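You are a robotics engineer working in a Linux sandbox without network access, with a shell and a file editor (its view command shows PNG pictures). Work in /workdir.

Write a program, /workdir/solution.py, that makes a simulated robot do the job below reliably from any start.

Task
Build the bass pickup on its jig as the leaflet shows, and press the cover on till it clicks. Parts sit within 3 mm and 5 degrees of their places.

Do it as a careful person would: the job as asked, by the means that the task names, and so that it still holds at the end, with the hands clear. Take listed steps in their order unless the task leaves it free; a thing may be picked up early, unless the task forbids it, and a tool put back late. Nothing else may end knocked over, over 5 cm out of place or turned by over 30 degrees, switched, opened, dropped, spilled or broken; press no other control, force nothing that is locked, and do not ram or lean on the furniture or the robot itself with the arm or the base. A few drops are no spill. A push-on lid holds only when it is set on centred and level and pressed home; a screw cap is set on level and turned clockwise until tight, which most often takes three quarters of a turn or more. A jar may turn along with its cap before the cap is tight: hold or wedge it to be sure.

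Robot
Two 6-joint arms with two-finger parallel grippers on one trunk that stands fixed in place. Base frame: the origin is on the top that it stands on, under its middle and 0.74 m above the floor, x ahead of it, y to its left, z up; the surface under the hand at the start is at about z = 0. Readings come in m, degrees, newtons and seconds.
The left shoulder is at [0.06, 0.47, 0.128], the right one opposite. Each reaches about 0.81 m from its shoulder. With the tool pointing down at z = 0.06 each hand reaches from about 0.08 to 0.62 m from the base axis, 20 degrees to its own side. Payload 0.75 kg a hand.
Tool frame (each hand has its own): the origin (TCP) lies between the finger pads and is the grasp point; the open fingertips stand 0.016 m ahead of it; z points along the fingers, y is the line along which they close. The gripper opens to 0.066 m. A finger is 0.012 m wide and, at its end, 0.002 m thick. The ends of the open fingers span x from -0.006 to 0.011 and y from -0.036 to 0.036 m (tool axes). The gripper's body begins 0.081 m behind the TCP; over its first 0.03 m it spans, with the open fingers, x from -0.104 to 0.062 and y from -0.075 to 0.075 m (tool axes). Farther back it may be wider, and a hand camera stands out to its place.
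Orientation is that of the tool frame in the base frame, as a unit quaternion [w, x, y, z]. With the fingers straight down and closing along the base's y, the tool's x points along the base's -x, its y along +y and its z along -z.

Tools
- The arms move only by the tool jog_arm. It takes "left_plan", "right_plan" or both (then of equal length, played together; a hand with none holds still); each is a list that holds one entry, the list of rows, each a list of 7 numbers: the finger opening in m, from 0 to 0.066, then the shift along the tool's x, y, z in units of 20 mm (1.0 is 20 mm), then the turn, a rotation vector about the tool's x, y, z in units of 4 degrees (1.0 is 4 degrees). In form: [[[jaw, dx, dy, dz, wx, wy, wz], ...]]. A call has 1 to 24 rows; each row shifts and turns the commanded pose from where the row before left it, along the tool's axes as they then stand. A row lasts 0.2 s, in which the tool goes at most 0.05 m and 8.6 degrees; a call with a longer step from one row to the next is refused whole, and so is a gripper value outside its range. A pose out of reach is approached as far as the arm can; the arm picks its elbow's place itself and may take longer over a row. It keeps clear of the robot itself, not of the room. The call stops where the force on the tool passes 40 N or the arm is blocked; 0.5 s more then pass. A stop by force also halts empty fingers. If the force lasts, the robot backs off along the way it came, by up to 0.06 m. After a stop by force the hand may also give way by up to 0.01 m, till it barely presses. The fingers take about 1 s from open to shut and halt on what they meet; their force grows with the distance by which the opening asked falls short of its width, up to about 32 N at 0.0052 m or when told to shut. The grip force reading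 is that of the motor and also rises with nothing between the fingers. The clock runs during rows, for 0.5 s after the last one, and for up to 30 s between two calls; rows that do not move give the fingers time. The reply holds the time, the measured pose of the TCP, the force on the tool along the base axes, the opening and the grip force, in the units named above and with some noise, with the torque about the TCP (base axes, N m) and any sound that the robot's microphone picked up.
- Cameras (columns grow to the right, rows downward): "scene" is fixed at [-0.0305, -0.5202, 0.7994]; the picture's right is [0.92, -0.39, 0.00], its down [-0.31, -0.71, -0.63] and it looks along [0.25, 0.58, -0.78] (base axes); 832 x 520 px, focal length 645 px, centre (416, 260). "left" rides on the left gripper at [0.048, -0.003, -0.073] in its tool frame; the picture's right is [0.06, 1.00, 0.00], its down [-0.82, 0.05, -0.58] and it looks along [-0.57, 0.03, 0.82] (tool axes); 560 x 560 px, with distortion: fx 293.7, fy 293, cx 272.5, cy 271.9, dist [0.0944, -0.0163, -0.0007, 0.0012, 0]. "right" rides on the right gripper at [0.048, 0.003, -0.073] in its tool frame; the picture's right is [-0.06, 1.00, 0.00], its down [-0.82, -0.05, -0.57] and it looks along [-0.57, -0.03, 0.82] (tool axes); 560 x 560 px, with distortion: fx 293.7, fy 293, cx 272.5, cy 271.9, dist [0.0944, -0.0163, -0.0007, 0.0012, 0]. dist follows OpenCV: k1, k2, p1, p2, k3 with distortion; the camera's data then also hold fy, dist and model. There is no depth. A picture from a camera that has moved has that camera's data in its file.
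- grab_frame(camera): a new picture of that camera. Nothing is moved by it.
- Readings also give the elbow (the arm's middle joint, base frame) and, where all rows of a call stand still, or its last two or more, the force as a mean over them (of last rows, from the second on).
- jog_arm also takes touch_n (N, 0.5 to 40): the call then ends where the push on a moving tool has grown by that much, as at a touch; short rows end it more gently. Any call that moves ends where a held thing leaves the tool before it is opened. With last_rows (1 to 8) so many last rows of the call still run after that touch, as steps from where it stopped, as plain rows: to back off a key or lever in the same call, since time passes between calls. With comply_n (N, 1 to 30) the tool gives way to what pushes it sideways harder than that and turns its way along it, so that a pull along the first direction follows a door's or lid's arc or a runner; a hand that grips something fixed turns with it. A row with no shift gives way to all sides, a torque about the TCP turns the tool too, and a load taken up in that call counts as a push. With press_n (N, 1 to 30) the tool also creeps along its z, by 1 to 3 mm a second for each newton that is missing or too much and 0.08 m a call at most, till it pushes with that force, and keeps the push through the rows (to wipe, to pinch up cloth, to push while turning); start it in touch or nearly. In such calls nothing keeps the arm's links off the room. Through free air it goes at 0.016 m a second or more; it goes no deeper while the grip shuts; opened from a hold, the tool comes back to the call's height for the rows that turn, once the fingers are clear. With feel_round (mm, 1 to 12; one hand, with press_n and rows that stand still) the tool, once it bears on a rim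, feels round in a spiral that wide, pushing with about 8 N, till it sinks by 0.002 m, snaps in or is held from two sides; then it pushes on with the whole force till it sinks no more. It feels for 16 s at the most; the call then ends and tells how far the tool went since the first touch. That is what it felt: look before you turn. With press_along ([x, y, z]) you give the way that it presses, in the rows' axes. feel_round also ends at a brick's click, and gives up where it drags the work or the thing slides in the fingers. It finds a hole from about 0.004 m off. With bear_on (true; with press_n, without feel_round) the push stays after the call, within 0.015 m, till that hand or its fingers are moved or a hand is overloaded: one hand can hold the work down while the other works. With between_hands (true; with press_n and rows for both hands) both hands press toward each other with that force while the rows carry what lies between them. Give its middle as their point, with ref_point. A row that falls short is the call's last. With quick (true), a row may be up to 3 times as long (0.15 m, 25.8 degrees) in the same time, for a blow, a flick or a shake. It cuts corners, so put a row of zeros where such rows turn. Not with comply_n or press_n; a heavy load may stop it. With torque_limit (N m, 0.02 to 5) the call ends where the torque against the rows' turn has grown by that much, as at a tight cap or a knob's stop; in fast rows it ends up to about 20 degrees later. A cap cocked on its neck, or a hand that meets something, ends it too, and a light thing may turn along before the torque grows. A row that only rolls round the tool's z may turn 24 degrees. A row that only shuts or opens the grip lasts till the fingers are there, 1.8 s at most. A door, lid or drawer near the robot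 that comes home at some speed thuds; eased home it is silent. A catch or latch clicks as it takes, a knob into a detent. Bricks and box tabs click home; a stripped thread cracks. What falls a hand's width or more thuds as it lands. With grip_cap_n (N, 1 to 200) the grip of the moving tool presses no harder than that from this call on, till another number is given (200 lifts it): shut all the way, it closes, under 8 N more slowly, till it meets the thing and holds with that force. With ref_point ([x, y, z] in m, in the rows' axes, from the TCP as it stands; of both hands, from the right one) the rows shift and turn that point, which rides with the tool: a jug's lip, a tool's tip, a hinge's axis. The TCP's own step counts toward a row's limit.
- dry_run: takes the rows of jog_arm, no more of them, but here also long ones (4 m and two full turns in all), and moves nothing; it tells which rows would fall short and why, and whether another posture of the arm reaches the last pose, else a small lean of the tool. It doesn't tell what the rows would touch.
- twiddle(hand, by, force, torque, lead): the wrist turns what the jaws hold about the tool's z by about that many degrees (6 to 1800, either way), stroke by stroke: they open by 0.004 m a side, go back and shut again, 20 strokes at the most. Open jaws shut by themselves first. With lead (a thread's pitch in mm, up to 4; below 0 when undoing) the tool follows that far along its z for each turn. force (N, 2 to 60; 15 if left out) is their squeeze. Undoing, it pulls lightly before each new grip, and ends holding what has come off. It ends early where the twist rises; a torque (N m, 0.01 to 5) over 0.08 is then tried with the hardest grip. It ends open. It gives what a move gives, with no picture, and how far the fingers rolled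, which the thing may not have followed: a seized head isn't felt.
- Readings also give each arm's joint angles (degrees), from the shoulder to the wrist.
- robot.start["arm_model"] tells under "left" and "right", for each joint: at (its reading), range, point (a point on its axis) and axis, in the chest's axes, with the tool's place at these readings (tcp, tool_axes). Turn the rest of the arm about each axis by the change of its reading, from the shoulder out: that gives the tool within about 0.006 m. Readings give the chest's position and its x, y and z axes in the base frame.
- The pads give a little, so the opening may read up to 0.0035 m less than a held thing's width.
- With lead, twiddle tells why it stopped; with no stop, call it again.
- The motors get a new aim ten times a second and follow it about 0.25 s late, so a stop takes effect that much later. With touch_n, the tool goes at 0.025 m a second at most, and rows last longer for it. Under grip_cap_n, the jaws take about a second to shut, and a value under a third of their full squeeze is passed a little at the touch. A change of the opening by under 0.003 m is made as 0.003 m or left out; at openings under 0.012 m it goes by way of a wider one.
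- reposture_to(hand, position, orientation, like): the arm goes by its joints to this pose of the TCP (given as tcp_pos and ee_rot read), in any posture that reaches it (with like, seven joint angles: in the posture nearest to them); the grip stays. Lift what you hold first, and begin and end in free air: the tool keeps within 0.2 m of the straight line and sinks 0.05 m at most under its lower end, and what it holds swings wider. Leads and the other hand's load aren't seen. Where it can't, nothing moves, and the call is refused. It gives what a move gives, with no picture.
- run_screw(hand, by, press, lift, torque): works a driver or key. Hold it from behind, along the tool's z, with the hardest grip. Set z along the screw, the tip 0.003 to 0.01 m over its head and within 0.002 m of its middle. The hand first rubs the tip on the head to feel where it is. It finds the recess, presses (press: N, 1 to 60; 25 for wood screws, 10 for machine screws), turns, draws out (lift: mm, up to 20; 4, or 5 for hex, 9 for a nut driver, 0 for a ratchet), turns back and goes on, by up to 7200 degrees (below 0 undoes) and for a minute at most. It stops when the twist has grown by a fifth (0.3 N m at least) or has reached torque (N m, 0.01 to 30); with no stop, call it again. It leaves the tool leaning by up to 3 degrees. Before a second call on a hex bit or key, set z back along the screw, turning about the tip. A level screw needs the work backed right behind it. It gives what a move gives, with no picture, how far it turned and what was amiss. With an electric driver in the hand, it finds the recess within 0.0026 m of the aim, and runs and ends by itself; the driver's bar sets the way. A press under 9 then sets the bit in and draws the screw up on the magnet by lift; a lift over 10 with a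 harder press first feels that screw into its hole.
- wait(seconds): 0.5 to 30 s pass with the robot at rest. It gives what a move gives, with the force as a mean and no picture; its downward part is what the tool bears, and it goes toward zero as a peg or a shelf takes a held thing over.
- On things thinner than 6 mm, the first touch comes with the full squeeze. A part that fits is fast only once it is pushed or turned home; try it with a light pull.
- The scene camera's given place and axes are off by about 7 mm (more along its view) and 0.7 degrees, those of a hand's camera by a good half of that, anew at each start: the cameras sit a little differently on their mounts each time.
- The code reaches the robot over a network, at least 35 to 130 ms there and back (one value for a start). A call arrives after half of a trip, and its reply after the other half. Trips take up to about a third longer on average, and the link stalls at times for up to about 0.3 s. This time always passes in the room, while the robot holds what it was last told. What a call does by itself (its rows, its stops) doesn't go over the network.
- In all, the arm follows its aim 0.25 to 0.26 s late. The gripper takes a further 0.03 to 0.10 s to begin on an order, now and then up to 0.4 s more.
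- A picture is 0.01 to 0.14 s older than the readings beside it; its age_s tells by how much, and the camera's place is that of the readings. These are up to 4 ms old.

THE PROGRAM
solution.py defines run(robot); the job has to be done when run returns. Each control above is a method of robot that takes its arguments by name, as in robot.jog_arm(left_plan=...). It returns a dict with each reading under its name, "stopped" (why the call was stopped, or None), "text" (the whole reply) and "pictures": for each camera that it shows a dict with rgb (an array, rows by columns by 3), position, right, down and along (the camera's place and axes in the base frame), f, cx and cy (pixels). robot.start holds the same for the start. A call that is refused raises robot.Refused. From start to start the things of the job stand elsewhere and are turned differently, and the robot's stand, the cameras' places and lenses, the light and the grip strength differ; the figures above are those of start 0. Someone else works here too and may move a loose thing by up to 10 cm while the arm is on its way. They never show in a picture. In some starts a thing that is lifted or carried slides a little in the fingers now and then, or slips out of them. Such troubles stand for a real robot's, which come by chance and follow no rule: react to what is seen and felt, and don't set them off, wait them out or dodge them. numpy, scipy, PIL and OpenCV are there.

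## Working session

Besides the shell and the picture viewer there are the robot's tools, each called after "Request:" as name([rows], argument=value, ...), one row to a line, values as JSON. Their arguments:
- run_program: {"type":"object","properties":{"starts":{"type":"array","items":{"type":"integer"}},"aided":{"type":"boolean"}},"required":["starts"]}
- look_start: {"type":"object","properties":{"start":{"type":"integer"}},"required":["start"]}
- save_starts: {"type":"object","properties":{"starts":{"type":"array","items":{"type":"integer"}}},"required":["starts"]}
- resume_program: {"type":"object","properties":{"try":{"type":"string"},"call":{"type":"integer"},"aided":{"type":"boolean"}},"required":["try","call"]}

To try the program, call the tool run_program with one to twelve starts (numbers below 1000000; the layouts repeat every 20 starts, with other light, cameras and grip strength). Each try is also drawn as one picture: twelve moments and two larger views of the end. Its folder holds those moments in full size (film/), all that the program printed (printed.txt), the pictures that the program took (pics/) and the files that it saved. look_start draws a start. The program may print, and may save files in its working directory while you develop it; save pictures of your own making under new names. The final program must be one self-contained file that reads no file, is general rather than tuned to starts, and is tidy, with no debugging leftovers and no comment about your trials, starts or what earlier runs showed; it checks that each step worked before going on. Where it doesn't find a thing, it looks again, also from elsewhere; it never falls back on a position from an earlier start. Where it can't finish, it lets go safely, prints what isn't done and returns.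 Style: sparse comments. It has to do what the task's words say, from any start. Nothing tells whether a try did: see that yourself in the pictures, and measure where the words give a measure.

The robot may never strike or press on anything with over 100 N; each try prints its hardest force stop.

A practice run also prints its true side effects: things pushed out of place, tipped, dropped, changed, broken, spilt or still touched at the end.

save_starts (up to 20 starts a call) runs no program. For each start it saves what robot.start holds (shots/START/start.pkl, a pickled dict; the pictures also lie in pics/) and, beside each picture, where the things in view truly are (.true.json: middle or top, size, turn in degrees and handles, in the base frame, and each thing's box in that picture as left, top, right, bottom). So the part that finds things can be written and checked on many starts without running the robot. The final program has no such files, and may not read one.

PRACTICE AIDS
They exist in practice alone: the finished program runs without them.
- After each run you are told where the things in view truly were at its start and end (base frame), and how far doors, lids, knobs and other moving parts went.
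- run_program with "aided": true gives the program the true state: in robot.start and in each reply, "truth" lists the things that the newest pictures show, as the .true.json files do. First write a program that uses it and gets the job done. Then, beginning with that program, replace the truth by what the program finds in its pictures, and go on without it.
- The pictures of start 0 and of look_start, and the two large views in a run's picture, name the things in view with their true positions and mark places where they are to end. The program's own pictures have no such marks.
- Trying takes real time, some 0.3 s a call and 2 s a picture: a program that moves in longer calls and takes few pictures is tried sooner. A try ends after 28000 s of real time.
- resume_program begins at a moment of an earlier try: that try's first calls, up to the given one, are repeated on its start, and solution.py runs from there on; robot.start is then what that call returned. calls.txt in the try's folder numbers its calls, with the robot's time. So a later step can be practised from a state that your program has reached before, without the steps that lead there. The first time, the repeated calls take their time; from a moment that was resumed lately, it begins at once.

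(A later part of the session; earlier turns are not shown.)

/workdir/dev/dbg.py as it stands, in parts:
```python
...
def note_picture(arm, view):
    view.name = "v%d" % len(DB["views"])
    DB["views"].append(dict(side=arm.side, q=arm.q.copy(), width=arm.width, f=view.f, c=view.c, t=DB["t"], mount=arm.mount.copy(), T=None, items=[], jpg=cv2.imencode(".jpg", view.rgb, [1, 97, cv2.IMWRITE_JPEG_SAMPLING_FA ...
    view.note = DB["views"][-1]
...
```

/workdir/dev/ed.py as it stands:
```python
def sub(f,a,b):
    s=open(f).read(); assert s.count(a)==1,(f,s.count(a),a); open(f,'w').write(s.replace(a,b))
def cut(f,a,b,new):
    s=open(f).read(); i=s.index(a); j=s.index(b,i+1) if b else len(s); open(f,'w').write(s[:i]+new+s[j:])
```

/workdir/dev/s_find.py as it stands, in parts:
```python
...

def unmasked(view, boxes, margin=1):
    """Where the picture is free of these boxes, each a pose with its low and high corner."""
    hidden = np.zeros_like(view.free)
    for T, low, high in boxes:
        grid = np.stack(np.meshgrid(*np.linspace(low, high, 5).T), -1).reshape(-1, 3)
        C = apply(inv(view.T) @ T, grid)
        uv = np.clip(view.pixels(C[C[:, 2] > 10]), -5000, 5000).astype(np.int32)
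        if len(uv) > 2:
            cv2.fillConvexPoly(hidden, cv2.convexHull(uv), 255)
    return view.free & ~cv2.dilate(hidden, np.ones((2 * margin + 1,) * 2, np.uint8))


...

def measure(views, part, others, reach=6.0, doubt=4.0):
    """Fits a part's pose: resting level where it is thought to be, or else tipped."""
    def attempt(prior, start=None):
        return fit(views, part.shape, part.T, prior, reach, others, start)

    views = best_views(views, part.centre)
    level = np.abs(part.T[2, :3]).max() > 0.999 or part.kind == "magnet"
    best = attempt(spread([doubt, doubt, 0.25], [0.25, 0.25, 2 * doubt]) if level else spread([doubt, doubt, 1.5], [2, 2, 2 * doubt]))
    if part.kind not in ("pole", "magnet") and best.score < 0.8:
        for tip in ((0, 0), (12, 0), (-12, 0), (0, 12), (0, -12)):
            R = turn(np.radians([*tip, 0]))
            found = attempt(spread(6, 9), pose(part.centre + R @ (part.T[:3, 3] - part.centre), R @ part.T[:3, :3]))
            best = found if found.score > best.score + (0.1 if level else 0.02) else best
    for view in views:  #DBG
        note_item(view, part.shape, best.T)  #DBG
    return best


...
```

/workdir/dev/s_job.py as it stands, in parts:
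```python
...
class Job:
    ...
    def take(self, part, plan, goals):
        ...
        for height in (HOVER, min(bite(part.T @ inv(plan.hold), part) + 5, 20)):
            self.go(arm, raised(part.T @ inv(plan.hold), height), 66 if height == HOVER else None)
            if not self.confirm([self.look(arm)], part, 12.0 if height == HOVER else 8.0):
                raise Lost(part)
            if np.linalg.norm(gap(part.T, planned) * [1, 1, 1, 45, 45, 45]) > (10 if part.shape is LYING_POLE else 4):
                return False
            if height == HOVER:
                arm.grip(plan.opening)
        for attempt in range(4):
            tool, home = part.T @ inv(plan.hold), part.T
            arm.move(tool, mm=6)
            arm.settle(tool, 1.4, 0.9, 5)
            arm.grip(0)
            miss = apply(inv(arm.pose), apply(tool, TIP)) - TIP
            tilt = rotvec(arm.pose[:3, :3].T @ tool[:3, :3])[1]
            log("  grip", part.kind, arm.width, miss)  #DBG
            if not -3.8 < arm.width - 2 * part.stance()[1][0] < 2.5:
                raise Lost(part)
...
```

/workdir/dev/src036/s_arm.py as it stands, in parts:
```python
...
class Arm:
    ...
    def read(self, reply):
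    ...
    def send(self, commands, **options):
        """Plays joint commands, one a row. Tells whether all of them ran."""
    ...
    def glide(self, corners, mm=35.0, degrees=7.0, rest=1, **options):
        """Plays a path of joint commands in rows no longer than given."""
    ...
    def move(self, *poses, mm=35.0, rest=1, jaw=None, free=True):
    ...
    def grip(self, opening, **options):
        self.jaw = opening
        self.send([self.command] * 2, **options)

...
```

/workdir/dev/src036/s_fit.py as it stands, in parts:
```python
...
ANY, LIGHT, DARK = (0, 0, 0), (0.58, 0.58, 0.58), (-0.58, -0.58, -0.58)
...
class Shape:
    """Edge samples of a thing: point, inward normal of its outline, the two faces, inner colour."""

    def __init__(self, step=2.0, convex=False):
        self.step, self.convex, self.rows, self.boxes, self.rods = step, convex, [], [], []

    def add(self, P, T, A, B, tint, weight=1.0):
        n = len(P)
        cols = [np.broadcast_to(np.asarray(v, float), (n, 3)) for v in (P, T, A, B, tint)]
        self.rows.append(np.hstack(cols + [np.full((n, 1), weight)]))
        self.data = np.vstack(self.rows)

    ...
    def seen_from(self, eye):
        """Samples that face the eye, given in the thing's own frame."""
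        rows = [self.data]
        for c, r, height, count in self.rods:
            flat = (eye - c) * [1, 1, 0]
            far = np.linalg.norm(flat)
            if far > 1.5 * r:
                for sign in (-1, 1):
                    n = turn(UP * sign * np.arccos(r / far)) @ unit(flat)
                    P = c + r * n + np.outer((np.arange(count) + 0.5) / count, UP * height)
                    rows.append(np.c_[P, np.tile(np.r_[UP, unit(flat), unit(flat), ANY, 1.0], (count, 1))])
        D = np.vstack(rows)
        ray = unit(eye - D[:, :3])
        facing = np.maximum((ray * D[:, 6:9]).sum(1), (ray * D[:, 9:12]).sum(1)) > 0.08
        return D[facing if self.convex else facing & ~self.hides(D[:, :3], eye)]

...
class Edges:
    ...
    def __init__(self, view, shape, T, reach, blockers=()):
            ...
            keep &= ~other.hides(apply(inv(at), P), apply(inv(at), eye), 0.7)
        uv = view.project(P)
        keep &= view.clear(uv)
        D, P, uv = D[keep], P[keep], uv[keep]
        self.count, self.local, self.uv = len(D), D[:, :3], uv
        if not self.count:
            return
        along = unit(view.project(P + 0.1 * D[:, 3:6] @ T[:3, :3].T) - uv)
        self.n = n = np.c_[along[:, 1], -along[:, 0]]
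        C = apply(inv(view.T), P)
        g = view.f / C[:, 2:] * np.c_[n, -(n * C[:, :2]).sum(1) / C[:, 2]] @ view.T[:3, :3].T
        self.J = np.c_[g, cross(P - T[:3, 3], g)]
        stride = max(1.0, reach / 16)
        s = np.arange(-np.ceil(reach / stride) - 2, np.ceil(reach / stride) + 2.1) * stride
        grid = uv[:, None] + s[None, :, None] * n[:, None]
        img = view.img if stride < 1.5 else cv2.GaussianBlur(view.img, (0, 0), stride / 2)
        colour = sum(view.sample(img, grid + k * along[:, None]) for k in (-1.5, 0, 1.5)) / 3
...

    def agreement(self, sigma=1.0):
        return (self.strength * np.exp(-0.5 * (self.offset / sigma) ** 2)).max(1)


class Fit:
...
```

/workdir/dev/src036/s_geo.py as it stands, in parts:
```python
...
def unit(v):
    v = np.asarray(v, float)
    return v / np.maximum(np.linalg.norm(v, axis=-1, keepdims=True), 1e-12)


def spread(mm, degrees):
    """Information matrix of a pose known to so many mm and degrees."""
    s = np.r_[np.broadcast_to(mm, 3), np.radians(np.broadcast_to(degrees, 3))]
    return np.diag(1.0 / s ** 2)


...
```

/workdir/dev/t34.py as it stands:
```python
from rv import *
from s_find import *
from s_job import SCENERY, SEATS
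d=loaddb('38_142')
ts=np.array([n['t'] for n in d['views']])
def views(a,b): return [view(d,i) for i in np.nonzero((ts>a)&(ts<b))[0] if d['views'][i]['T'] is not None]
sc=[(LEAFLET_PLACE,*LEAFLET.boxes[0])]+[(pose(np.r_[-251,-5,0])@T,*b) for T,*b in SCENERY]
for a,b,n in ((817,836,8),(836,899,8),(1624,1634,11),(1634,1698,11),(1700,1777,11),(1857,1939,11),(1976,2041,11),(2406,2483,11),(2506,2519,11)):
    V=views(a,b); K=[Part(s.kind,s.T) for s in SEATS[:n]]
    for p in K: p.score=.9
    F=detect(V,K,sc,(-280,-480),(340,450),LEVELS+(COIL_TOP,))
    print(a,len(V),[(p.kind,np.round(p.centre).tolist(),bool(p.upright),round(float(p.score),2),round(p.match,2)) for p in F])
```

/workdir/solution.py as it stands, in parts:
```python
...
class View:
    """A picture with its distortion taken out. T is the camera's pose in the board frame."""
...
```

```bash
cd /workdir/dev && sed -n 330,775p ../solution.py
```

```text
def magnet_shape():
    """The magnet's outline alone, as its top hardly stands out from its sides."""
    s = Shape(1.5)
    s.rect((0, 0, 4.75), 5.47, 34.05)
    for row in s.rows:
        row[:, 6:9] = row[:, 9:12] = 0.16 * UP - row[:, 9:12]
    s.rect((0, 0, 0), 5.47, 34.05, cap=-1, tint=DARK)
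    s.solid((-5.4, -34, 0), (5.4, 34, 4.75))
    return s


class Bar(Shape):
    """The magnet's outline in any attitude."""

    def __init__(self):
        super().__init__(1.5)
        self.rect((0, 0, 4.75), 5.47, 34.05)
        self.rect((0, 0, 0), 5.47, 34.05, cap=-1)
        for x, y in itertools.product((-1, 1), repeat=2):
            self.line((5.47 * x, 34.05 * y, 0), (5.47 * x, 34.05 * y, 4.75), (x, 0, 0), (0, y, 0))
        self.solid((-5.4, -34, 0), (5.4, 34, 4.75))

    def seen_from(self, eye):
        ray = eye - self.data[:, :3]
        return self.data[(ray * self.data[:, 6:9]).sum(1) * (ray * self.data[:, 9:12]).sum(1) < 0]


def coil_shape(faces):
    s = Shape(1.5)
    s.solid((-10, -36, 0), (10, 36, 12.3))
    s.solid((-6, -41, 0), (6, 41, 12.3))
    for cap in faces:
        z = 6.15 + 6.15 * cap
        s.rect((0, 0, z), 10.92, 42.05, 7.6, cap)
        for y in HOLES:
            s.ring((0, y, z), 4.98, 20, cap, tint=-cap * np.array(LIGHT))
        for y in (-38.03, 38.03):
            s.ring((0, y, z), 1.52, 10, cap, tint=-cap * np.array(LIGHT))
    return s


def pole_shape(aloft):
    """A pole's sides mirror what it stands on, so they show well only aloft."""
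    s = Shape(convex=True)
    s.solid((-4.2, -4.2, 0), (4.2, 4.2, 20))
    for cap in (-1, 1):
        s.ring((0, 0, 10 + 10 * cap), 3.9, 20, cap)
        s.ring((0, 0, 10 + 9.15 * cap), 4.75, 24, cap, 1 if aloft else 0)
    if aloft:
        s.rods.append((np.array([0, 0, 1.0]), 4.75, 18.0, 14))
    return s


class LyingPole(Shape):
    """A pole with its y up. What shows of it is the band that mirrors the room above."""

    def seen_from(self, eye):
        band, middle = Shape(1.2), 90 - np.degrees(np.arctan2(eye[0], eye[1])) / 2
        for side, ends in ((-1, (18.5, 1.5)), (1, (1.5, 18.5))):
            out = rot("z", middle - 43 * side)[:, 0]
            band.line(*(4.75 * out + UP * z for z in ends[::-1]), out, out, LIGHT)
            band.arc(UP * (10 + 9.6 * side), 4.4, middle - 40, 80, side, 1, ANY, count=8)
        return band.data


def cover_shape():
    s = Shape(2.0)
    s.rect((0, 0, 19.2), 25.5, 46.5, 4.5)
    s.rect((0, 0, 0), 25.5, 46.5, 4.5, cap=-1, tint=DARK)
    s.solid((-24.5, -45.5, 0), (24.5, 45.5, 19.2))
    for x in ROWS:
        for y in HOLES:
            s.ring((x, y, 19.2), 5.6, 16)
    return s


def leaflet_shape():
    """The leaflet's front face, with z up its slope."""
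    s = Shape(6.0)
    corners = [(0, 210, 200), (0, 210, 0), (0, -210, 0), (0, -210, 200)]
    for a, b in zip(corners, corners[1:]):
        s.line(a, b, (-1, 0, 0), (-1, 0, 0), LIGHT)
    s.solid((1, -212, 0), (3, 212, 285))
    return s


STRIPE, BOARD, PLATE, MAGNET, WHOLE_MAGNET = stripe_shape(), board_shape(), plate_shape(), magnet_shape(), Bar()
COIL, WHOLE_COIL, POLE, WHOLE_POLE = coil_shape([1]), coil_shape([1, -1]), pole_shape(False), pole_shape(True)
COVER, LEAFLET, LYING_POLE = cover_shape(), leaflet_shape(), LyingPole()
LYING_POLE.boxes = POLE.boxes

# ---- the fingers, in the tool frame

TIP = np.array([3.8, 0.0, 16.0])
FINGER = np.array([(8.72, 0, 16), (-1.13, 0, 16), (-28.7, 7.7, -60), (-28.7, 60, -60), (19.9, 26.5, -40), (8.72, 2, 16)])
KNUCKLE = np.array([(25, 8, -41), (25, 70, -41), (-28.7, 90, -60), (-28.7, 9, -60)])


def finger(points, side, opening):
    return (points + [0, opening / 2 - 0.07, 0]) * [1, side, 1]


def fingers_shape(opening):
    s = Shape()
    for side in (-1, 1):
        P = finger(FINGER, side, opening)
        for i, j, begin, end, count in ((0, 1, 0.15, 0.85, 10), (1, 2, 0.03, 0.85, 25), (4, 5, 0.27, 0.96, 20)):
            a, b = (P[i] + (P[j] - P[i]) * t for t in (begin, end)[::side])
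            s.line(a, b, -UP, -UP, DARK, count=count)
    return s


# ---- kinematics


def swing(axis, a, b):
    """Angle about the axis that takes direction a to direction b."""
    return np.arctan2(axis @ cross(a, b), a @ b - (a @ axis) * (b @ axis))


class Chain:
    """Kinematics of one arm in the base frame."""

    def __init__(self, start, side):
        model = start["arm_model"][side]
        moving = [i for i, a in enumerate(model["axis"]) if np.any(a)]
        chest = np.array(start["chest position"])
        self.moving, self.zero = moving, np.radians(model["at"])[moving]
        self.range = np.radians(model["range"])[moving]
        self.points = (np.array(model["point"])[moving] + chest) * 1000.0
        self.axes = unit(np.array(model["axis"])[moving])
        u, _, v = np.linalg.svd(np.array(model["tool_axes"]).T)
        self.tool = pose((np.array(model["tcp"]) + chest) * 1000.0, u @ v)
        self.shoulder = self.points[1]
        self.wrist = apply(inv(self.tool), self.points[4])

    def joints(self, q):
        """Tool pose, and each joint's axis and a point on it."""
        R, t, axes, points = np.eye(3), np.zeros(3), np.empty((6, 3)), np.empty((6, 3))
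        for j, (a, p, d) in enumerate(zip(self.axes, self.points, q - self.zero)):
            axes[j], points[j] = R @ a, R @ p + t
            R = R @ turn(a * d)
            t = points[j] - R @ p
        return pose(t, R) @ self.tool, axes, points

    def forward(self, q):
        return self.joints(q)[0]

    def load(self, q):
        """Gravity's torque on each joint, up to a factor."""
        T, axes, points = self.joints(q)
        masses = ((points[2], 0.6, 2), (points[4], 0.5, 3), (apply(T, (0, 0, -105)), 0.7, 6))
        torque = np.zeros(6)
        for at, mass, carried_by in masses:
            torque[:carried_by] -= mass * (cross(at - points, UP) * axes).sum(1)[:carried_by] / 1000.0
        return torque

    def solve(self, T, near):
        """Joint angles of a tool pose, elbow up, or None where it is out of reach."""
        a, p, d = self.axes, self.points, np.zeros(6)
        reach, upper, fore = apply(T, self.wrist) - p[1], p[2] - p[1], p[4] - p[2]
        bend = (reach @ reach - upper @ upper - fore @ fore) / (2 * np.linalg.norm(upper) * np.linalg.norm(fore))
        if abs(bend) > 0.995:
            return None
        now = swing(a[2], upper, fore)
        d[2] = np.sign(now) * np.arccos(bend) - now
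        d[0] = swing(a[0], upper + fore, reach)
        R = turn(a[0] * d[0])
        d[1] = swing(a[1], upper + turn(a[2] * d[2]) @ fore, R.T @ reach)
        rest = (R @ turn(a[1] * d[1]) @ turn(a[2] * d[2])).T @ T[:3, :3] @ self.tool[:3, :3].T
        last, now = rest @ a[5], swing(a[4], a[3], a[5])
        d[4] = np.sign(now) * np.arccos(np.clip(a[3] @ last, -1, 1)) - now
        d[3] = swing(a[3], turn(a[4] * d[4]) @ a[5], last)
        rest = (turn(a[3] * d[3]) @ turn(a[4] * d[4])).T @ rest
        d[5] = swing(a[5], a[4], rest @ a[4])
        q = near + (self.zero + d - near + np.pi) % (2 * np.pi) - np.pi
        got, axes, points = self.joints(q)
        return q + np.linalg.lstsq(twists(axes, points, got[:3, 3]), gap(T, got), rcond=1e-5)[0]


def twists(axes, points, at):
    return np.vstack([cross(axes, at - points).T, axes.T])


class Calibration:
    """Where a hand truly is on the board for given joint readings, learnt from its pictures.

    The unknowns are the base's shift, and each joint's zero and give under load.
    """

    def __init__(self, chain, shift):
        self.chain, self.seen = chain, []
        self.first = np.r_[shift, np.zeros(12)]
        sigma = np.r_[30, 30, 2, np.radians([3, 2, 2, 4, 3.5, 3, 0.01, 2, 3, 5, 5, 0.01])]
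        self.prior = np.diag(1 / sigma ** 2)
        self.x, self.cov = self.first.copy(), np.diag(sigma ** 2)

    def model(self, q):
        """The tool's pose and how it moves with each unknown."""
        x, load = self.x, self.chain.load(q)
        T, axes, points = self.chain.joints(q + x[3:9] + x[9:] * load)
        J = twists(axes, points, T[:3, 3])
        return pose(T[:3, 3] + x[:3], T[:3, :3]), np.hstack([np.eye(6)[:, :3], J, J * load])

    def readings(self, T, near):
        """The joint readings that put the tool at T."""
        true = self.chain.solve(pose(T[:3, 3] - self.x[:3], T[:3, :3]), near)
        if true is None:
            return None
        return true - self.x[3:9] - self.x[9:] * self.chain.load(true - self.x[3:9])

    def learn(self, q, T, info):
        self.seen = self.seen[:20] + self.seen[20:][-25:] + [(q, T, np.linalg.inv(info + spread(300, 60)))]
        for _ in range(2 if len(self.seen) < 6 else 1):
            H, b = self.prior.copy(), self.prior @ (self.first - self.x)
            for q, T, cov in self.seen:
                guess, J = self.model(q)
                W, r = np.linalg.inv(cov + self.play(J)), gap(T, guess)
                W = W / max(1.0, r @ W @ r / 12)
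                H += J.T @ W @ J
                b += J.T @ W @ r
            self.x += np.linalg.solve(H, b)
        self.cov = np.linalg.inv(H)

    def play(self, J):
        return J[:, 3:9] @ J[:, 3:9].T * np.radians(0.06) ** 2 + np.linalg.inv(spread(0.2, 0.08))

    def predict(self, q):
        T, J = self.model(q)
        return T, J @ self.cov @ J.T + self.play(J)


# ---- arms

WAIST_LIMIT = np.radians(76.6)
SAG = np.radians([0, -1.7, -1.8, 0, 0, 0])
FRICTION = np.radians([0.3, 0.52, 0.33, 0.15, 0.15, 0.2])
HAND_BALLS = np.array([(-4, 34, -64, 155), (-4, -34, -64, 155), (9, 13, -8, 122), (9, -13, -8, 122)])


class Trouble(Exception):
    """A step that went wrong and may be tried again."""


def lever(p):
    """Takes a nudge about the point p to the same motion about the origin."""
    A = np.eye(6)
    A[:3, 3:] = cross(p, np.eye(3)).T
    return A


class Arm:
    """One arm with its camera. Poses are those of the tool in the board frame."""

    def __init__(self, robot, side):
        self.robot, self.side, self.chain = robot, side, Chain(robot.start, side)
        self.mount = inv(self.chain.tool) @ View(robot.start["pictures"][side]).read
        self.cal, self.offset, self.heard = Calibration(self.chain, np.zeros(3)), np.zeros(6), ""
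        self.read(robot.start)
        self.lag = np.c_[SAG, FRICTION, np.zeros(6)]
        self.lag_cov = np.tile(np.diag(np.radians([0.3, 0.15, 0.1]) ** 2), (6, 1, 1))
        self.jaw, self.command, self.synced, self.parked = 66.0, self.command_for(self.q, self.q), False, False
        self.berth = 0.0

    def read(self, reply):
        w, x, y, z = reply[self.side + "_ee_rot"]
        T = pose(np.array(reply[self.side + "_tcp_pos"]) * 1000.0, Rotation.from_quat([x, y, z, w]).as_matrix())
        rough = np.radians(reply[self.side + "_joint angles"])[self.chain.moving]
        exact = self.chain.solve(T, rough)
        self.q = rough if exact is None or np.abs(exact - rough).max() > 0.02 else exact
        self.width, self.reply = reply[self.side + "_grip_width"] * 1000.0, reply
        self.heard += str(reply.get("heard", ""))

    def call(self, control, **arguments):
        try:
            self.read(control(**arguments))
        except self.robot.Refused as refusal:
            self.command, self.synced = self.q.copy(), False
            raise Trouble("a move was refused: %s" % refusal)

    @property
    def pose(self):
        return nudge(self.cal.model(self.q)[0], self.offset)

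    def joints_for(self, T):
        return self.cal.readings(nudge(T, -self.offset), self.chain.zero * [1, 1, 1, 0, 1, 0])

    def off_foot(self, T):
        """How far the hand, read at T, stays off the foot of its own arm."""
        return (np.linalg.norm(apply(T, HAND_BALLS[:, :3]) - np.r_[self.chain.shoulder[:2], 38], axis=1) - HAND_BALLS[:, 3]).min() - self.berth

    def sync(self):
        """Makes the commanded pose known again."""
        T = self.chain.forward(self.command)
        x, y, z, w = Rotation.from_matrix(T[:3, :3]).as_quat().tolist()
        like = np.zeros(7)
        like[self.chain.moving] = np.degrees(self.command)
        self.call(self.robot.reposture_to, hand=self.side, position=(T[:3, 3] / 1000).tolist(), orientation=[w, x, y, z], like=like.tolist())
        self.synced = True

    def send(self, commands, **options):
        """Plays joint commands, one a row. Tells whether all of them ran."""
        rows, last = [], self.chain.forward(self.command)
        for q in commands:
            T = self.chain.forward(np.r_[min(q[0], WAIST_LIMIT), q[1:]])
            step = inv(last) @ T
            rows.append([self.jaw / 1000, *(step[:3, 3] / 20).tolist(), *(np.degrees(rotvec(step[:3, :3])) / 4).tolist()])
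            last = T
        for k in range(0, len(rows), 24):
            self.call(self.robot.jog_arm, **{self.side + "_plan": [rows[k:k + 24]]}, **options)
            reply, q = self.reply, commands[min(k + 23, len(rows) - 1)]
            self.command = np.r_[min(q[0], WAIST_LIMIT), q[1:]]
            if reply["stopped"] or any("out of reach" in key for key in reply):
                self.command, self.synced = self.q.copy(), False
                self.berth += 5.0 * (self.off_foot(self.chain.forward(self.q)) < 30)
                return False
        return True

    def glide(self, corners, mm=35.0, degrees=7.0, rest=1, **options):
        """Plays a path of joint commands in rows no longer than given."""
        commands, last = [], self.command
        for q in corners:
            d = gap(self.chain.forward(q), self.chain.forward(last))
            n = int(max(np.linalg.norm(d[:3]) / mm, np.degrees(np.linalg.norm(d[3:])) / degrees, np.degrees(np.abs(q - last).max()) / degrees)) + 1
            commands += [last + (q - last) * (k + 1) / n for k in range(n)]
            last = q
        return self.send(commands + [last] * rest, **options)

    def command_for(self, q, coming_from):
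        """The command that makes the joints come to rest at q against gravity and friction."""
        way = np.clip((q - coming_from) / np.radians(0.15), -1, 1)
        return q + (self.lag * np.c_[self.chain.load(q), way, np.ones(6)]).sum(1)

    def learn_lag(self, moved):
        """Refines sag and friction from a free move whose last stretch turned the joints so far."""
        terms = np.c_[self.chain.load(self.q), np.sign(moved), np.ones(6)]
        for j in np.flatnonzero(np.abs(moved) > np.radians(0.25)):
            h, P = terms[j], self.lag_cov[j]
            miss = self.command[j] - self.q[j] - h @ self.lag[j]
            gain = P @ h / (h @ P @ h + np.radians(0.17) ** 2)
            self.lag[j] += gain * np.clip(miss, -0.007, 0.007)
            P += np.diag([0, 0, np.radians(0.02) ** 2]) - np.outer(gain, h @ P)

    def route(self, start, end):
        """Joint readings along a way on which the wrist goes straight and the fingertips rise evenly."""
        ends = [self.chain.forward(q) for q in (start, end)]
        a, b = (np.r_[apply(T, self.chain.wrist)[:2], apply(T, TIP)[2]] for T in ends)
        n = int(max(np.linalg.norm(b - a) / 30, np.degrees(np.abs(end - start).max()) / 6.5)) + 1
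        way = []
        for t in np.arange(1, n + 1) / n:
            q = start + (end - start) * t
            R = self.chain.forward(q)[:3, :3]
            straight = self.chain.solve(pose(a + (b - a) * t - np.r_[R[:2] @ self.chain.wrist, R[2] @ TIP], R), q)
            way.append(q if straight is None else straight)
        return way

    def move(self, *poses, mm=35.0, rest=1, jaw=None, free=True):
        self.jaw = self.jaw if jaw is None else jaw
        commands, last = [], self.q
        for T in poses:
            commands += commands[-1:]
            goal = self.joints_for(T)
            if goal is None:
                raise Trouble("a pose is out of reach")
            way = self.route(last, goal)
            if mm < 7:
                commands.append(self.command_for(last, 2 * last - way[0]))
            for q in way:
                commands.append(self.command_for(q, last))
                moved, last = q - last, q
        if not self.glide(commands, mm, rest=rest):
            raise Trouble("the %s arm was stopped" % self.side)
        if free:
            self.learn_lag(moved)

    def settle(self, T, side=0.8, height=1.0, tries=6, points=(TIP,)):
        """Aims again until these points of the tool are near enough to where T has them."""
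        for _ in range(tries):
            d = apply(T, points) - apply(self.pose, points)
            if np.hypot(d[:, 0], d[:, 1]).max() < side and np.abs(d[:, 2]).max() < height:
                return True
            self.move(T, mm=6.0, rest=0)
        return False

    def grip(self, opening, **options):
        self.jaw = opening
        self.send([self.command] * 2, **options)

    def picture(self):
        view = View(self.robot.grab_frame(camera=self.side)["pictures"][self.side])
        return view

    def find_fingers(self, view):
        """Learns how the camera sits on its mount from the fingers' dark outline."""
        view, outline, shape, best = copy.copy(view), copy.copy(view), fingers_shape(self.width), None
        grey = view.img.max(2)
        outline.img = np.dstack([np.maximum(grey, 1.4 * np.percentile(grey[len(grey) // 2:], 25) + 5)] * 3)
        view.T = outline.T = self.mount
        ray = unit(TIP - self.mount[:3, 3])
        for depth in (0, -7, 7, -14, 14, -21, 21):
            for aside in (0, -5, 5):
                found = fit(outline, shape, pose(), spread(6, 0.3), 25, start=pose(ray * depth + [0, aside, 0]))
                found = fit(view, shape, pose(), spread(6, 0.3), 4, start=found.T)
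                best = found if best is None or found.score > best.score else best
            if best.score > 0.93:
                break
        if best.score > 0.82:
            self.mount = inv(best.T) @ self.mount
        return best.score > 0.82

    def mask_fingers(self, view):
        hidden, view.whole = np.zeros_like(view.free), view.free.copy()
        for side in (-1, 1):
            for points in (FINGER, KNUCKLE):
                uv = view.pixels(apply(inv(self.mount), finger(points, side, self.width)))
                cv2.fillPoly(hidden, [np.round(np.clip(uv, -5000, 5000)).astype(np.int32)], 255)
        view.free[cv2.dilate(hidden, np.ones((7, 7), np.uint8)) > 0] = 0

    def locate(self, view, blockers=(), tries=1, shape=BOARD):
        """Finds where the picture was taken from by the board's edges, and learns from it. Returns how well they match."""
        tool, cov = self.cal.predict(self.q)
        view.T, A = tool @ self.mount, lever(tool[:3, 3])
        cov = A @ cov @ A.T
        doubt = np.sqrt(np.trace(cov[3:, 3:])) * view.f
        rng, best = np.random.default_rng(0), None
        for k in range(tries):
            start = nudge(pose(), np.linalg.cholesky(cov) @ rng.normal(size=6) * (0.7 if k else 0))
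            found = fit(view, shape, pose(), np.linalg.inv(cov), np.clip(3 * doubt, 5, 25), blockers, start)
            best = found if best is None or found.score * found.count > best.score * best.count else best
        good = best.score > 0.5 and best.count > 40
        if good:
            view.T = inv(best.T) @ view.T
            self.cal.learn(self.q, inv(best.T) @ tool, A.T @ best.info @ A)
        self.offset = gap(view.T @ inv(self.mount), self.cal.model(self.q)[0])
        return best.score * good

    def look(self, blockers=(), tries=1):
        view = self.picture()
        self.mask_fingers(view)
        view.located = self.locate(view, blockers, tries)
        return view


# ---- parts and the room round them

DOWN = np.diag([-1.0, 1.0, -1.0])
```

```bash
cd /workdir/dev && grep -n -A8 "def picture" s_arm.py; grep -n "DBG" s_arm.py s_fit.py s_cal.py s_kin.py s_geo.py s_shapes.py | cut -c1-170; cat mk build.py; python3 -m pyflakes ../solution.py 2>&1 | head
```

```text
164:    def picture(self):
165-        view = View(self.robot.grab_frame(camera=self.side)["pictures"][self.side])
166-        note_picture(self, view)  #DBG
167-        return view
168-
169-    def find_fingers(self, view):
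170-        """Learns how the camera sits on its mount from the fingers' dark outline."""
171-        view, outline, shape, best = copy.copy(view), copy.copy(view), fingers_shape(self.width), None
172-        grey = view.img.max(2)
s_arm.py:3:from dbg import *  #DBG
s_arm.py:71:        note_move(self, "sync")  #DBG
s_arm.py:85:            note_move(self, options)  #DBG
s_arm.py:87:                log("STOP", self.side, reply["stopped"], [v for k, v in reply.items() if "out of reach" in k])  #DBG
s_arm.py:154:            log("   settle", d.ravel())  #DBG
s_arm.py:166:        note_picture(self, view)  #DBG
s_arm.py:183:        log(self.side, "fingers", best.score, gap(inv(best.T) @ self.mount, self.mount) * DEG)  #DBG
s_arm.py:212:        log("  look", self.side, view.name, round(best.score, 2), best.count, gap(view.T @ inv(self.mount), tool) * DEG)  #DBG
s_arm.py:213:        note_pose(view)  #DBG
#!/bin/bash
cd /workdir/dev; python build.py $1 s_plan.py s_find.py s_job.py && python -m py_compile ../solution.py && wc -l ../solution.py
import sys,re
final='--final' in sys.argv
files=[a for a in sys.argv[1:] if not a.startswith('--')]
head=[];body=[]
for f in ['s_geo.py']+([] if final else ['dbg.py'])+['s_fit.py','s_shapes.py','s_kin.py','s_cal.py','s_arm.py']+files:
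    part=[]
    for l in open('/workdir/dev/'+f).read().split('\n'):
        if re.match(r'from (s_\w+|dbg) import',l): continue
        if final and l.rstrip().endswith('#DBG'): continue
        part.append(l)
    body.append('\n'.join(part).strip('\n'))
open('/workdir/solution.py','w').write('\n\n\n'.join(body)+'\n')
python3.13: No module named pyflakes
```

```bash
cd /workdir/dev && cat > e.py <<'E'
from ed import *
sub('s_arm.py','''        view = View(self.robot.grab_frame(camera=self.side)["pictures"][self.side])
        note_picture(self, view)  #DBG
        return view
''','''        view = View(self.robot.grab_frame(camera=self.side)["pictures"][self.side]); note_picture(self, view); return view  #DBG
        return View(self.robot.grab_frame(camera=self.side)["pictures"][self.side])
''')
E
python3 e.py && ./mk --final && cat > unused.py <<'E'
import ast,re,collections
src=open('/workdir/solution.py').read(); t=ast.parse(src)
words=collections.Counter(re.findall(r'[A-Za-z_]\w*',src))
for n in ast.walk(t):
    if isinstance(n,(ast.FunctionDef,ast.ClassDef)) and words[n.name]<2: print('unused def',n.name)
    if isinstance(n,ast.Name) and isinstance(n.ctx,ast.Store) and words[n.id]<2: print('unused name',n.id,n.lineno)
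loads={n.attr for n in ast.walk(t) if isinstance(n,ast.Attribute) and isinstance(n.ctx,ast.Load)}
for n in ast.walk(t):
    if isinstance(n,ast.Attribute) and isinstance(n.ctx,ast.Store) and n.attr not in loads: print('attr never read',n.attr,n.lineno)
for f in ast.walk(t):
    if isinstance(f,ast.FunctionDef):
        L={n.id for n in ast.walk(f) if isinstance(n,ast.Name) and isinstance(n.ctx,ast.Load)}
        for n in ast.walk(f):
            if isinstance(n,ast.Name) and isinstance(n.ctx,ast.Store) and n.id not in L and n.id!='_': print('local unused',f.name,n.id,n.lineno)
        for a in f.args.args:
            if a.arg not in L and a.arg!='self': print('arg unused',f.name,a.arg)
# optional parameters never passed
calls=collections.defaultdict(list)
for n in ast.walk(t):
    if isinstance(n,ast.Call): calls[getattr(n.func,'attr',getattr(n.func,'id',None))].append(n)
for f in ast.walk(t):
    if isinstance(f,ast.FunctionDef) and f.name!='__init__':
        args=[a.arg for a in f.args.args if a.arg!='self']; opt=args[len(args)-len(f.args.defaults):] if f.args.defaults else []
        for a in opt+[k.arg for k in f.args.kwonlyargs]:
            if not any(a in [k.arg for k in c.keywords] or (a in args and (len(c.args)>args.index(a) or any(isinstance(x,ast.Starred) for x in c.args))) for c in calls[f.name]): print('never passed',f.name,a)
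        if f.args.kwarg and not any(k.arg not in args for c in calls[f.name] for k in c.keywords): print('kwarg never passed',f.name)
E
python3 unused.py; grep -n "options" ../solution.py; grep -nE "find_fingers|\.settle\(|\.local\b|\.uv\b|\.rgb\b" ../solution.py
```

```text
1968 ../solution.py
unused def run
attr never read rgb 165
attr never read n 211
attr never read part 1352
attr never read local 207
attr never read uv 207
local unused take attempt 1606
never passed unmasked margin
never passed measure doubt
never passed rect weight
never passed ring weight
never passed agreement sigma
never passed glide degrees
kwarg never passed glide
never passed move jaw
kwarg never passed grip
630:    def send(self, commands, **options):
639:            self.call(self.robot.jog_arm, **{self.side + "_plan": [rows[k:k + 24]]}, **options)
648:    def glide(self, corners, mm=35.0, degrees=7.0, rest=1, **options):
656:        return self.send(commands + [last] * rest, **options)
714:    def grip(self, opening, **options):
716:        self.send([self.command] * 2, **options)
1775:        options = [(angle(T[:3, 2], -UP) / 5 + arm.parked + twisted(arm, T) + awkward(arm, T), arm, T)
1777:        cost, arm, T = min(options, key=lambda option: option[0], default=(np.inf, None, None))
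165:        self.rgb = rgb
207:        self.count, self.local, self.uv = len(D), D[:, :3], uv
721:    def find_fingers(self, view):
1518:            arm.find_fingers(view)
1609:            arm.settle(tool, 1.4, 0.9, 5)
1716:            arm.settle(raised(aim @ inv(self.hold), entry + 2), 0.8 if seat else 2.0, 2.0, 4, apply(self.hold, ends))
1784:        arm.settle(raised(T, 4), 1.0, 1.5)
1920:            arm.find_fingers(View(self.robot.start["pictures"][arm.side]))
```

```bash
cd /workdir/dev && cat > e.py <<'E'
from ed import *
sub('s_fit.py','''        self.rgb = rgb
''','''        self.rgb = rgb  #DBG
''')
sub('s_fit.py','''        self.count, self.local, self.uv = len(D), D[:, :3], uv
''','''        self.count = len(D)
        self.local, self.uv = D[:, :3], uv  #DBG
''')
sub('s_fit.py','self.n = n = np.c_','n = np.c_')
sub('s_fit.py','''    def agreement(self, sigma=1.0):
        return (self.strength * np.exp(-0.5 * (self.offset / sigma) ** 2)).max(1)''','''    def agreement(self):
        return (self.strength * np.exp(-0.5 * self.offset ** 2)).max(1)''')
sub('s_find.py','def unmasked(view, boxes, margin=1):','def unmasked(view, boxes):')
sub('s_find.py','np.ones((2 * margin + 1,) * 2, np.uint8)','np.ones((3, 3), np.uint8)')
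sub('s_find.py','def measure(views, part, others, reach=6.0, doubt=4.0):','def measure(views, part, others, reach=6.0):')
sub('s_find.py','spread([doubt, doubt, 0.25], [0.25, 0.25, 2 * doubt]) if level else spread([doubt, doubt, 1.5], [2, 2, 2 * doubt])','spread([4, 4, 0.25], [0.25, 0.25, 8]) if level else spread([4, 4, 1.5], [2, 2, 8])')
sub('s_arm.py','def glide(self, corners, mm=35.0, degrees=7.0, rest=1, **options):','def glide(self, corners, mm, rest):')
sub('s_arm.py','"""Plays a path of joint commands in rows no longer than given."""','"""Plays a path of joint commands in rows of at most so many mm and 7 degrees."""')
sub('s_arm.py','np.degrees(np.linalg.norm(d[3:])) / degrees, np.degrees(np.abs(q - last).max()) / degrees)) + 1','np.degrees(max(np.linalg.norm(d[3:]), np.abs(q - last).max())) / 7)) + 1')
sub('s_arm.py','[last] * rest, **options)','[last] * rest)')
sub('s_arm.py','''    def move(self, *poses, mm=35.0, rest=1, jaw=None, free=True):
        self.jaw = self.jaw if jaw is None else jaw
''','''    def move(self, *poses, mm=35.0, rest=1, free=True):
''')
sub('s_arm.py','self.glide(commands, mm, rest=rest)','self.glide(commands, mm, rest)')
sub('s_arm.py','''    def grip(self, opening, **options):
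        self.jaw = opening
        self.send([self.command] * 2, **options)''','''    def grip(self, opening):
        self.jaw = opening
        self.send([self.command] * 2)''')
sub('s_arm.py','''                return True
            self.move(T, mm=6.0, rest=0)
        return False
''','''                return
            self.move(T, mm=6.0, rest=0)
''')
sub('s_arm.py','''        return best.score > 0.82
''','')
sub('s_job.py','''        for attempt in range(4):
            tool, home''','''        for _ in range(4):
            tool, home''')
E
python3 e.py; grep -n "weight" s_fit.py s_shapes.py | cut -c1-190; sed -n 146,158p s_arm.py
```

```text
s_fit.py:14:    def add(self, P, T, A, B, tint, weight=1.0):
s_fit.py:17:        self.rows.append(np.hstack(cols + [np.full((n, 1), weight)]))
s_fit.py:20:    def line(self, a, b, A, B, tint=ANY, weight=1.0, count=None):
s_fit.py:23:        self.add(a + np.outer((np.arange(n) + 0.5) / n, b - a), unit(b - a), A, B, tint, weight)
s_fit.py:25:    def arc(self, c, r, start, sweep, cap, side, tint, weight=1.0, count=None):
s_fit.py:29:        self.add(np.array(c) + r * out, cross(UP, out), cap * UP, side * out, tint, weight)
s_fit.py:31:    def rect(self, c, hx, hy, r=0.0, cap=1, side=1, tint=ANY, weight=1.0):
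s_fit.py:36:            self.line(c + R @ [u, r - v, 0], c + R @ [u, v - r, 0], cap * UP, side * R[:, 0], tint, weight)
s_fit.py:38:                self.arc(c + R @ [u - r, v - r, 0], r, 90 * k, 90, cap, side, tint, weight)
s_fit.py:40:    def ring(self, c, r, count, cap=1, side=0, tint=ANY, weight=1.0):
s_fit.py:41:        self.arc(c, r, 0, 360, cap, side, tint, weight, count)
s_fit.py:156:        self.weight = D[:, 15]
s_fit.py:163:        return total / (total + 0.15) * self.weight, (w * self.offset).sum(1) / (total + 1e-12)
s_fit.py:196:    weight = sum(e.weight.sum() for e in found)
s_fit.py:197:    score = sum(e.agreement() @ e.weight for e in found) / max(weight, 1e-6)
        if free:
            self.learn_lag(moved)

    def settle(self, T, side=0.8, height=1.0, tries=6, points=(TIP,)):
        """Aims again until these points of the tool are near enough to where T has them."""
        for _ in range(tries):
            d = apply(T, points) - apply(self.pose, points)
            log("   settle", d.ravel())  #DBG
            if np.hypot(d[:, 0], d[:, 1]).max() < side and np.abs(d[:, 2]).max() < height:
                return
            self.move(T, mm=6.0, rest=0)

    def grip(self, opening):
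```

```bash
cd /workdir/dev && cat > e.py <<'E'
from ed import *
s=open('s_fit.py').read()
s=s.replace(', weight=1.0','').replace(', tint, weight',', tint')
s=s.replace('''        n = len(P)
        cols = [np.broadcast_to(np.asarray(v, float), (n, 3)) for v in (P, T, A, B, tint)]
        self.rows.append(np.hstack(cols + [np.full((n, 1), weight)]))
''','''        self.rows.append(np.hstack([np.broadcast_to(np.asarray(v, float), (len(P), 3)) for v in (P, T, A, B, tint)]))
''')
s=s.replace('unit(flat), ANY, 1.0]','unit(flat), ANY]').replace('        self.weight = D[:, 15]\n','').replace('(total + 0.15) * self.weight','(total + 0.15)')
s=s.replace('''    weight = sum(e.weight.sum() for e in found)
    score = sum(e.agreement() @ e.weight for e in found) / max(weight, 1e-6)
    return Fit(now, info, score, sum(e.count for e in found))''','''    count = sum(e.count for e in found)
    return Fit(now, info, sum(e.agreement().sum() for e in found) / max(count, 1), count)''')
s=s.replace('"""Edge samples of a thing: point, inward normal of its outline, the two faces, inner colour."""','"""Edge samples of a thing: point, direction of the edge, normals of the two faces, inner colour."""')
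open('s_fit.py','w').write(s)
E
python3 e.py; grep -n "weight" s_fit.py; python3 t34.py | head -3; ./mk --final; python3 unused.py; ./mk; sed -n 1,40p dbg.py | head -5
```

```text
817 5 [('pole', [-110.0, -3.0, 5.0], False, 0.68, 0.84), ('pole', [14.0, -4.0, 55.0], False, 0.66, 0.77)]
836 20 [('cover', [103.0, -202.0, 23.0], True, 0.88, 0.79), ('pole', [95.0, -291.0, 5.0], False, 0.72, 0.96), ('pole', [-109.0, -4.0, 5.0], False, 0.59, 0.76), ('pole', [14.0, -4.0, 55.0], False, 0.62, 0.7)]
1624 5 [('pole', [13.0, -3.0, 55.0], False, 0.66, 0.71)]
1960 ../solution.py
unused def run
attr never read part 1344
2034 ../solution.py
import numpy as np, cv2, pickle
np.set_printoptions(suppress=True, linewidth=200, precision=2)
DEG = np.array([1, 1, 1, 57.3, 57.3, 57.3])
DB = dict(moves=[], views=[], text=[], t=0.0)
def log(*a):
```

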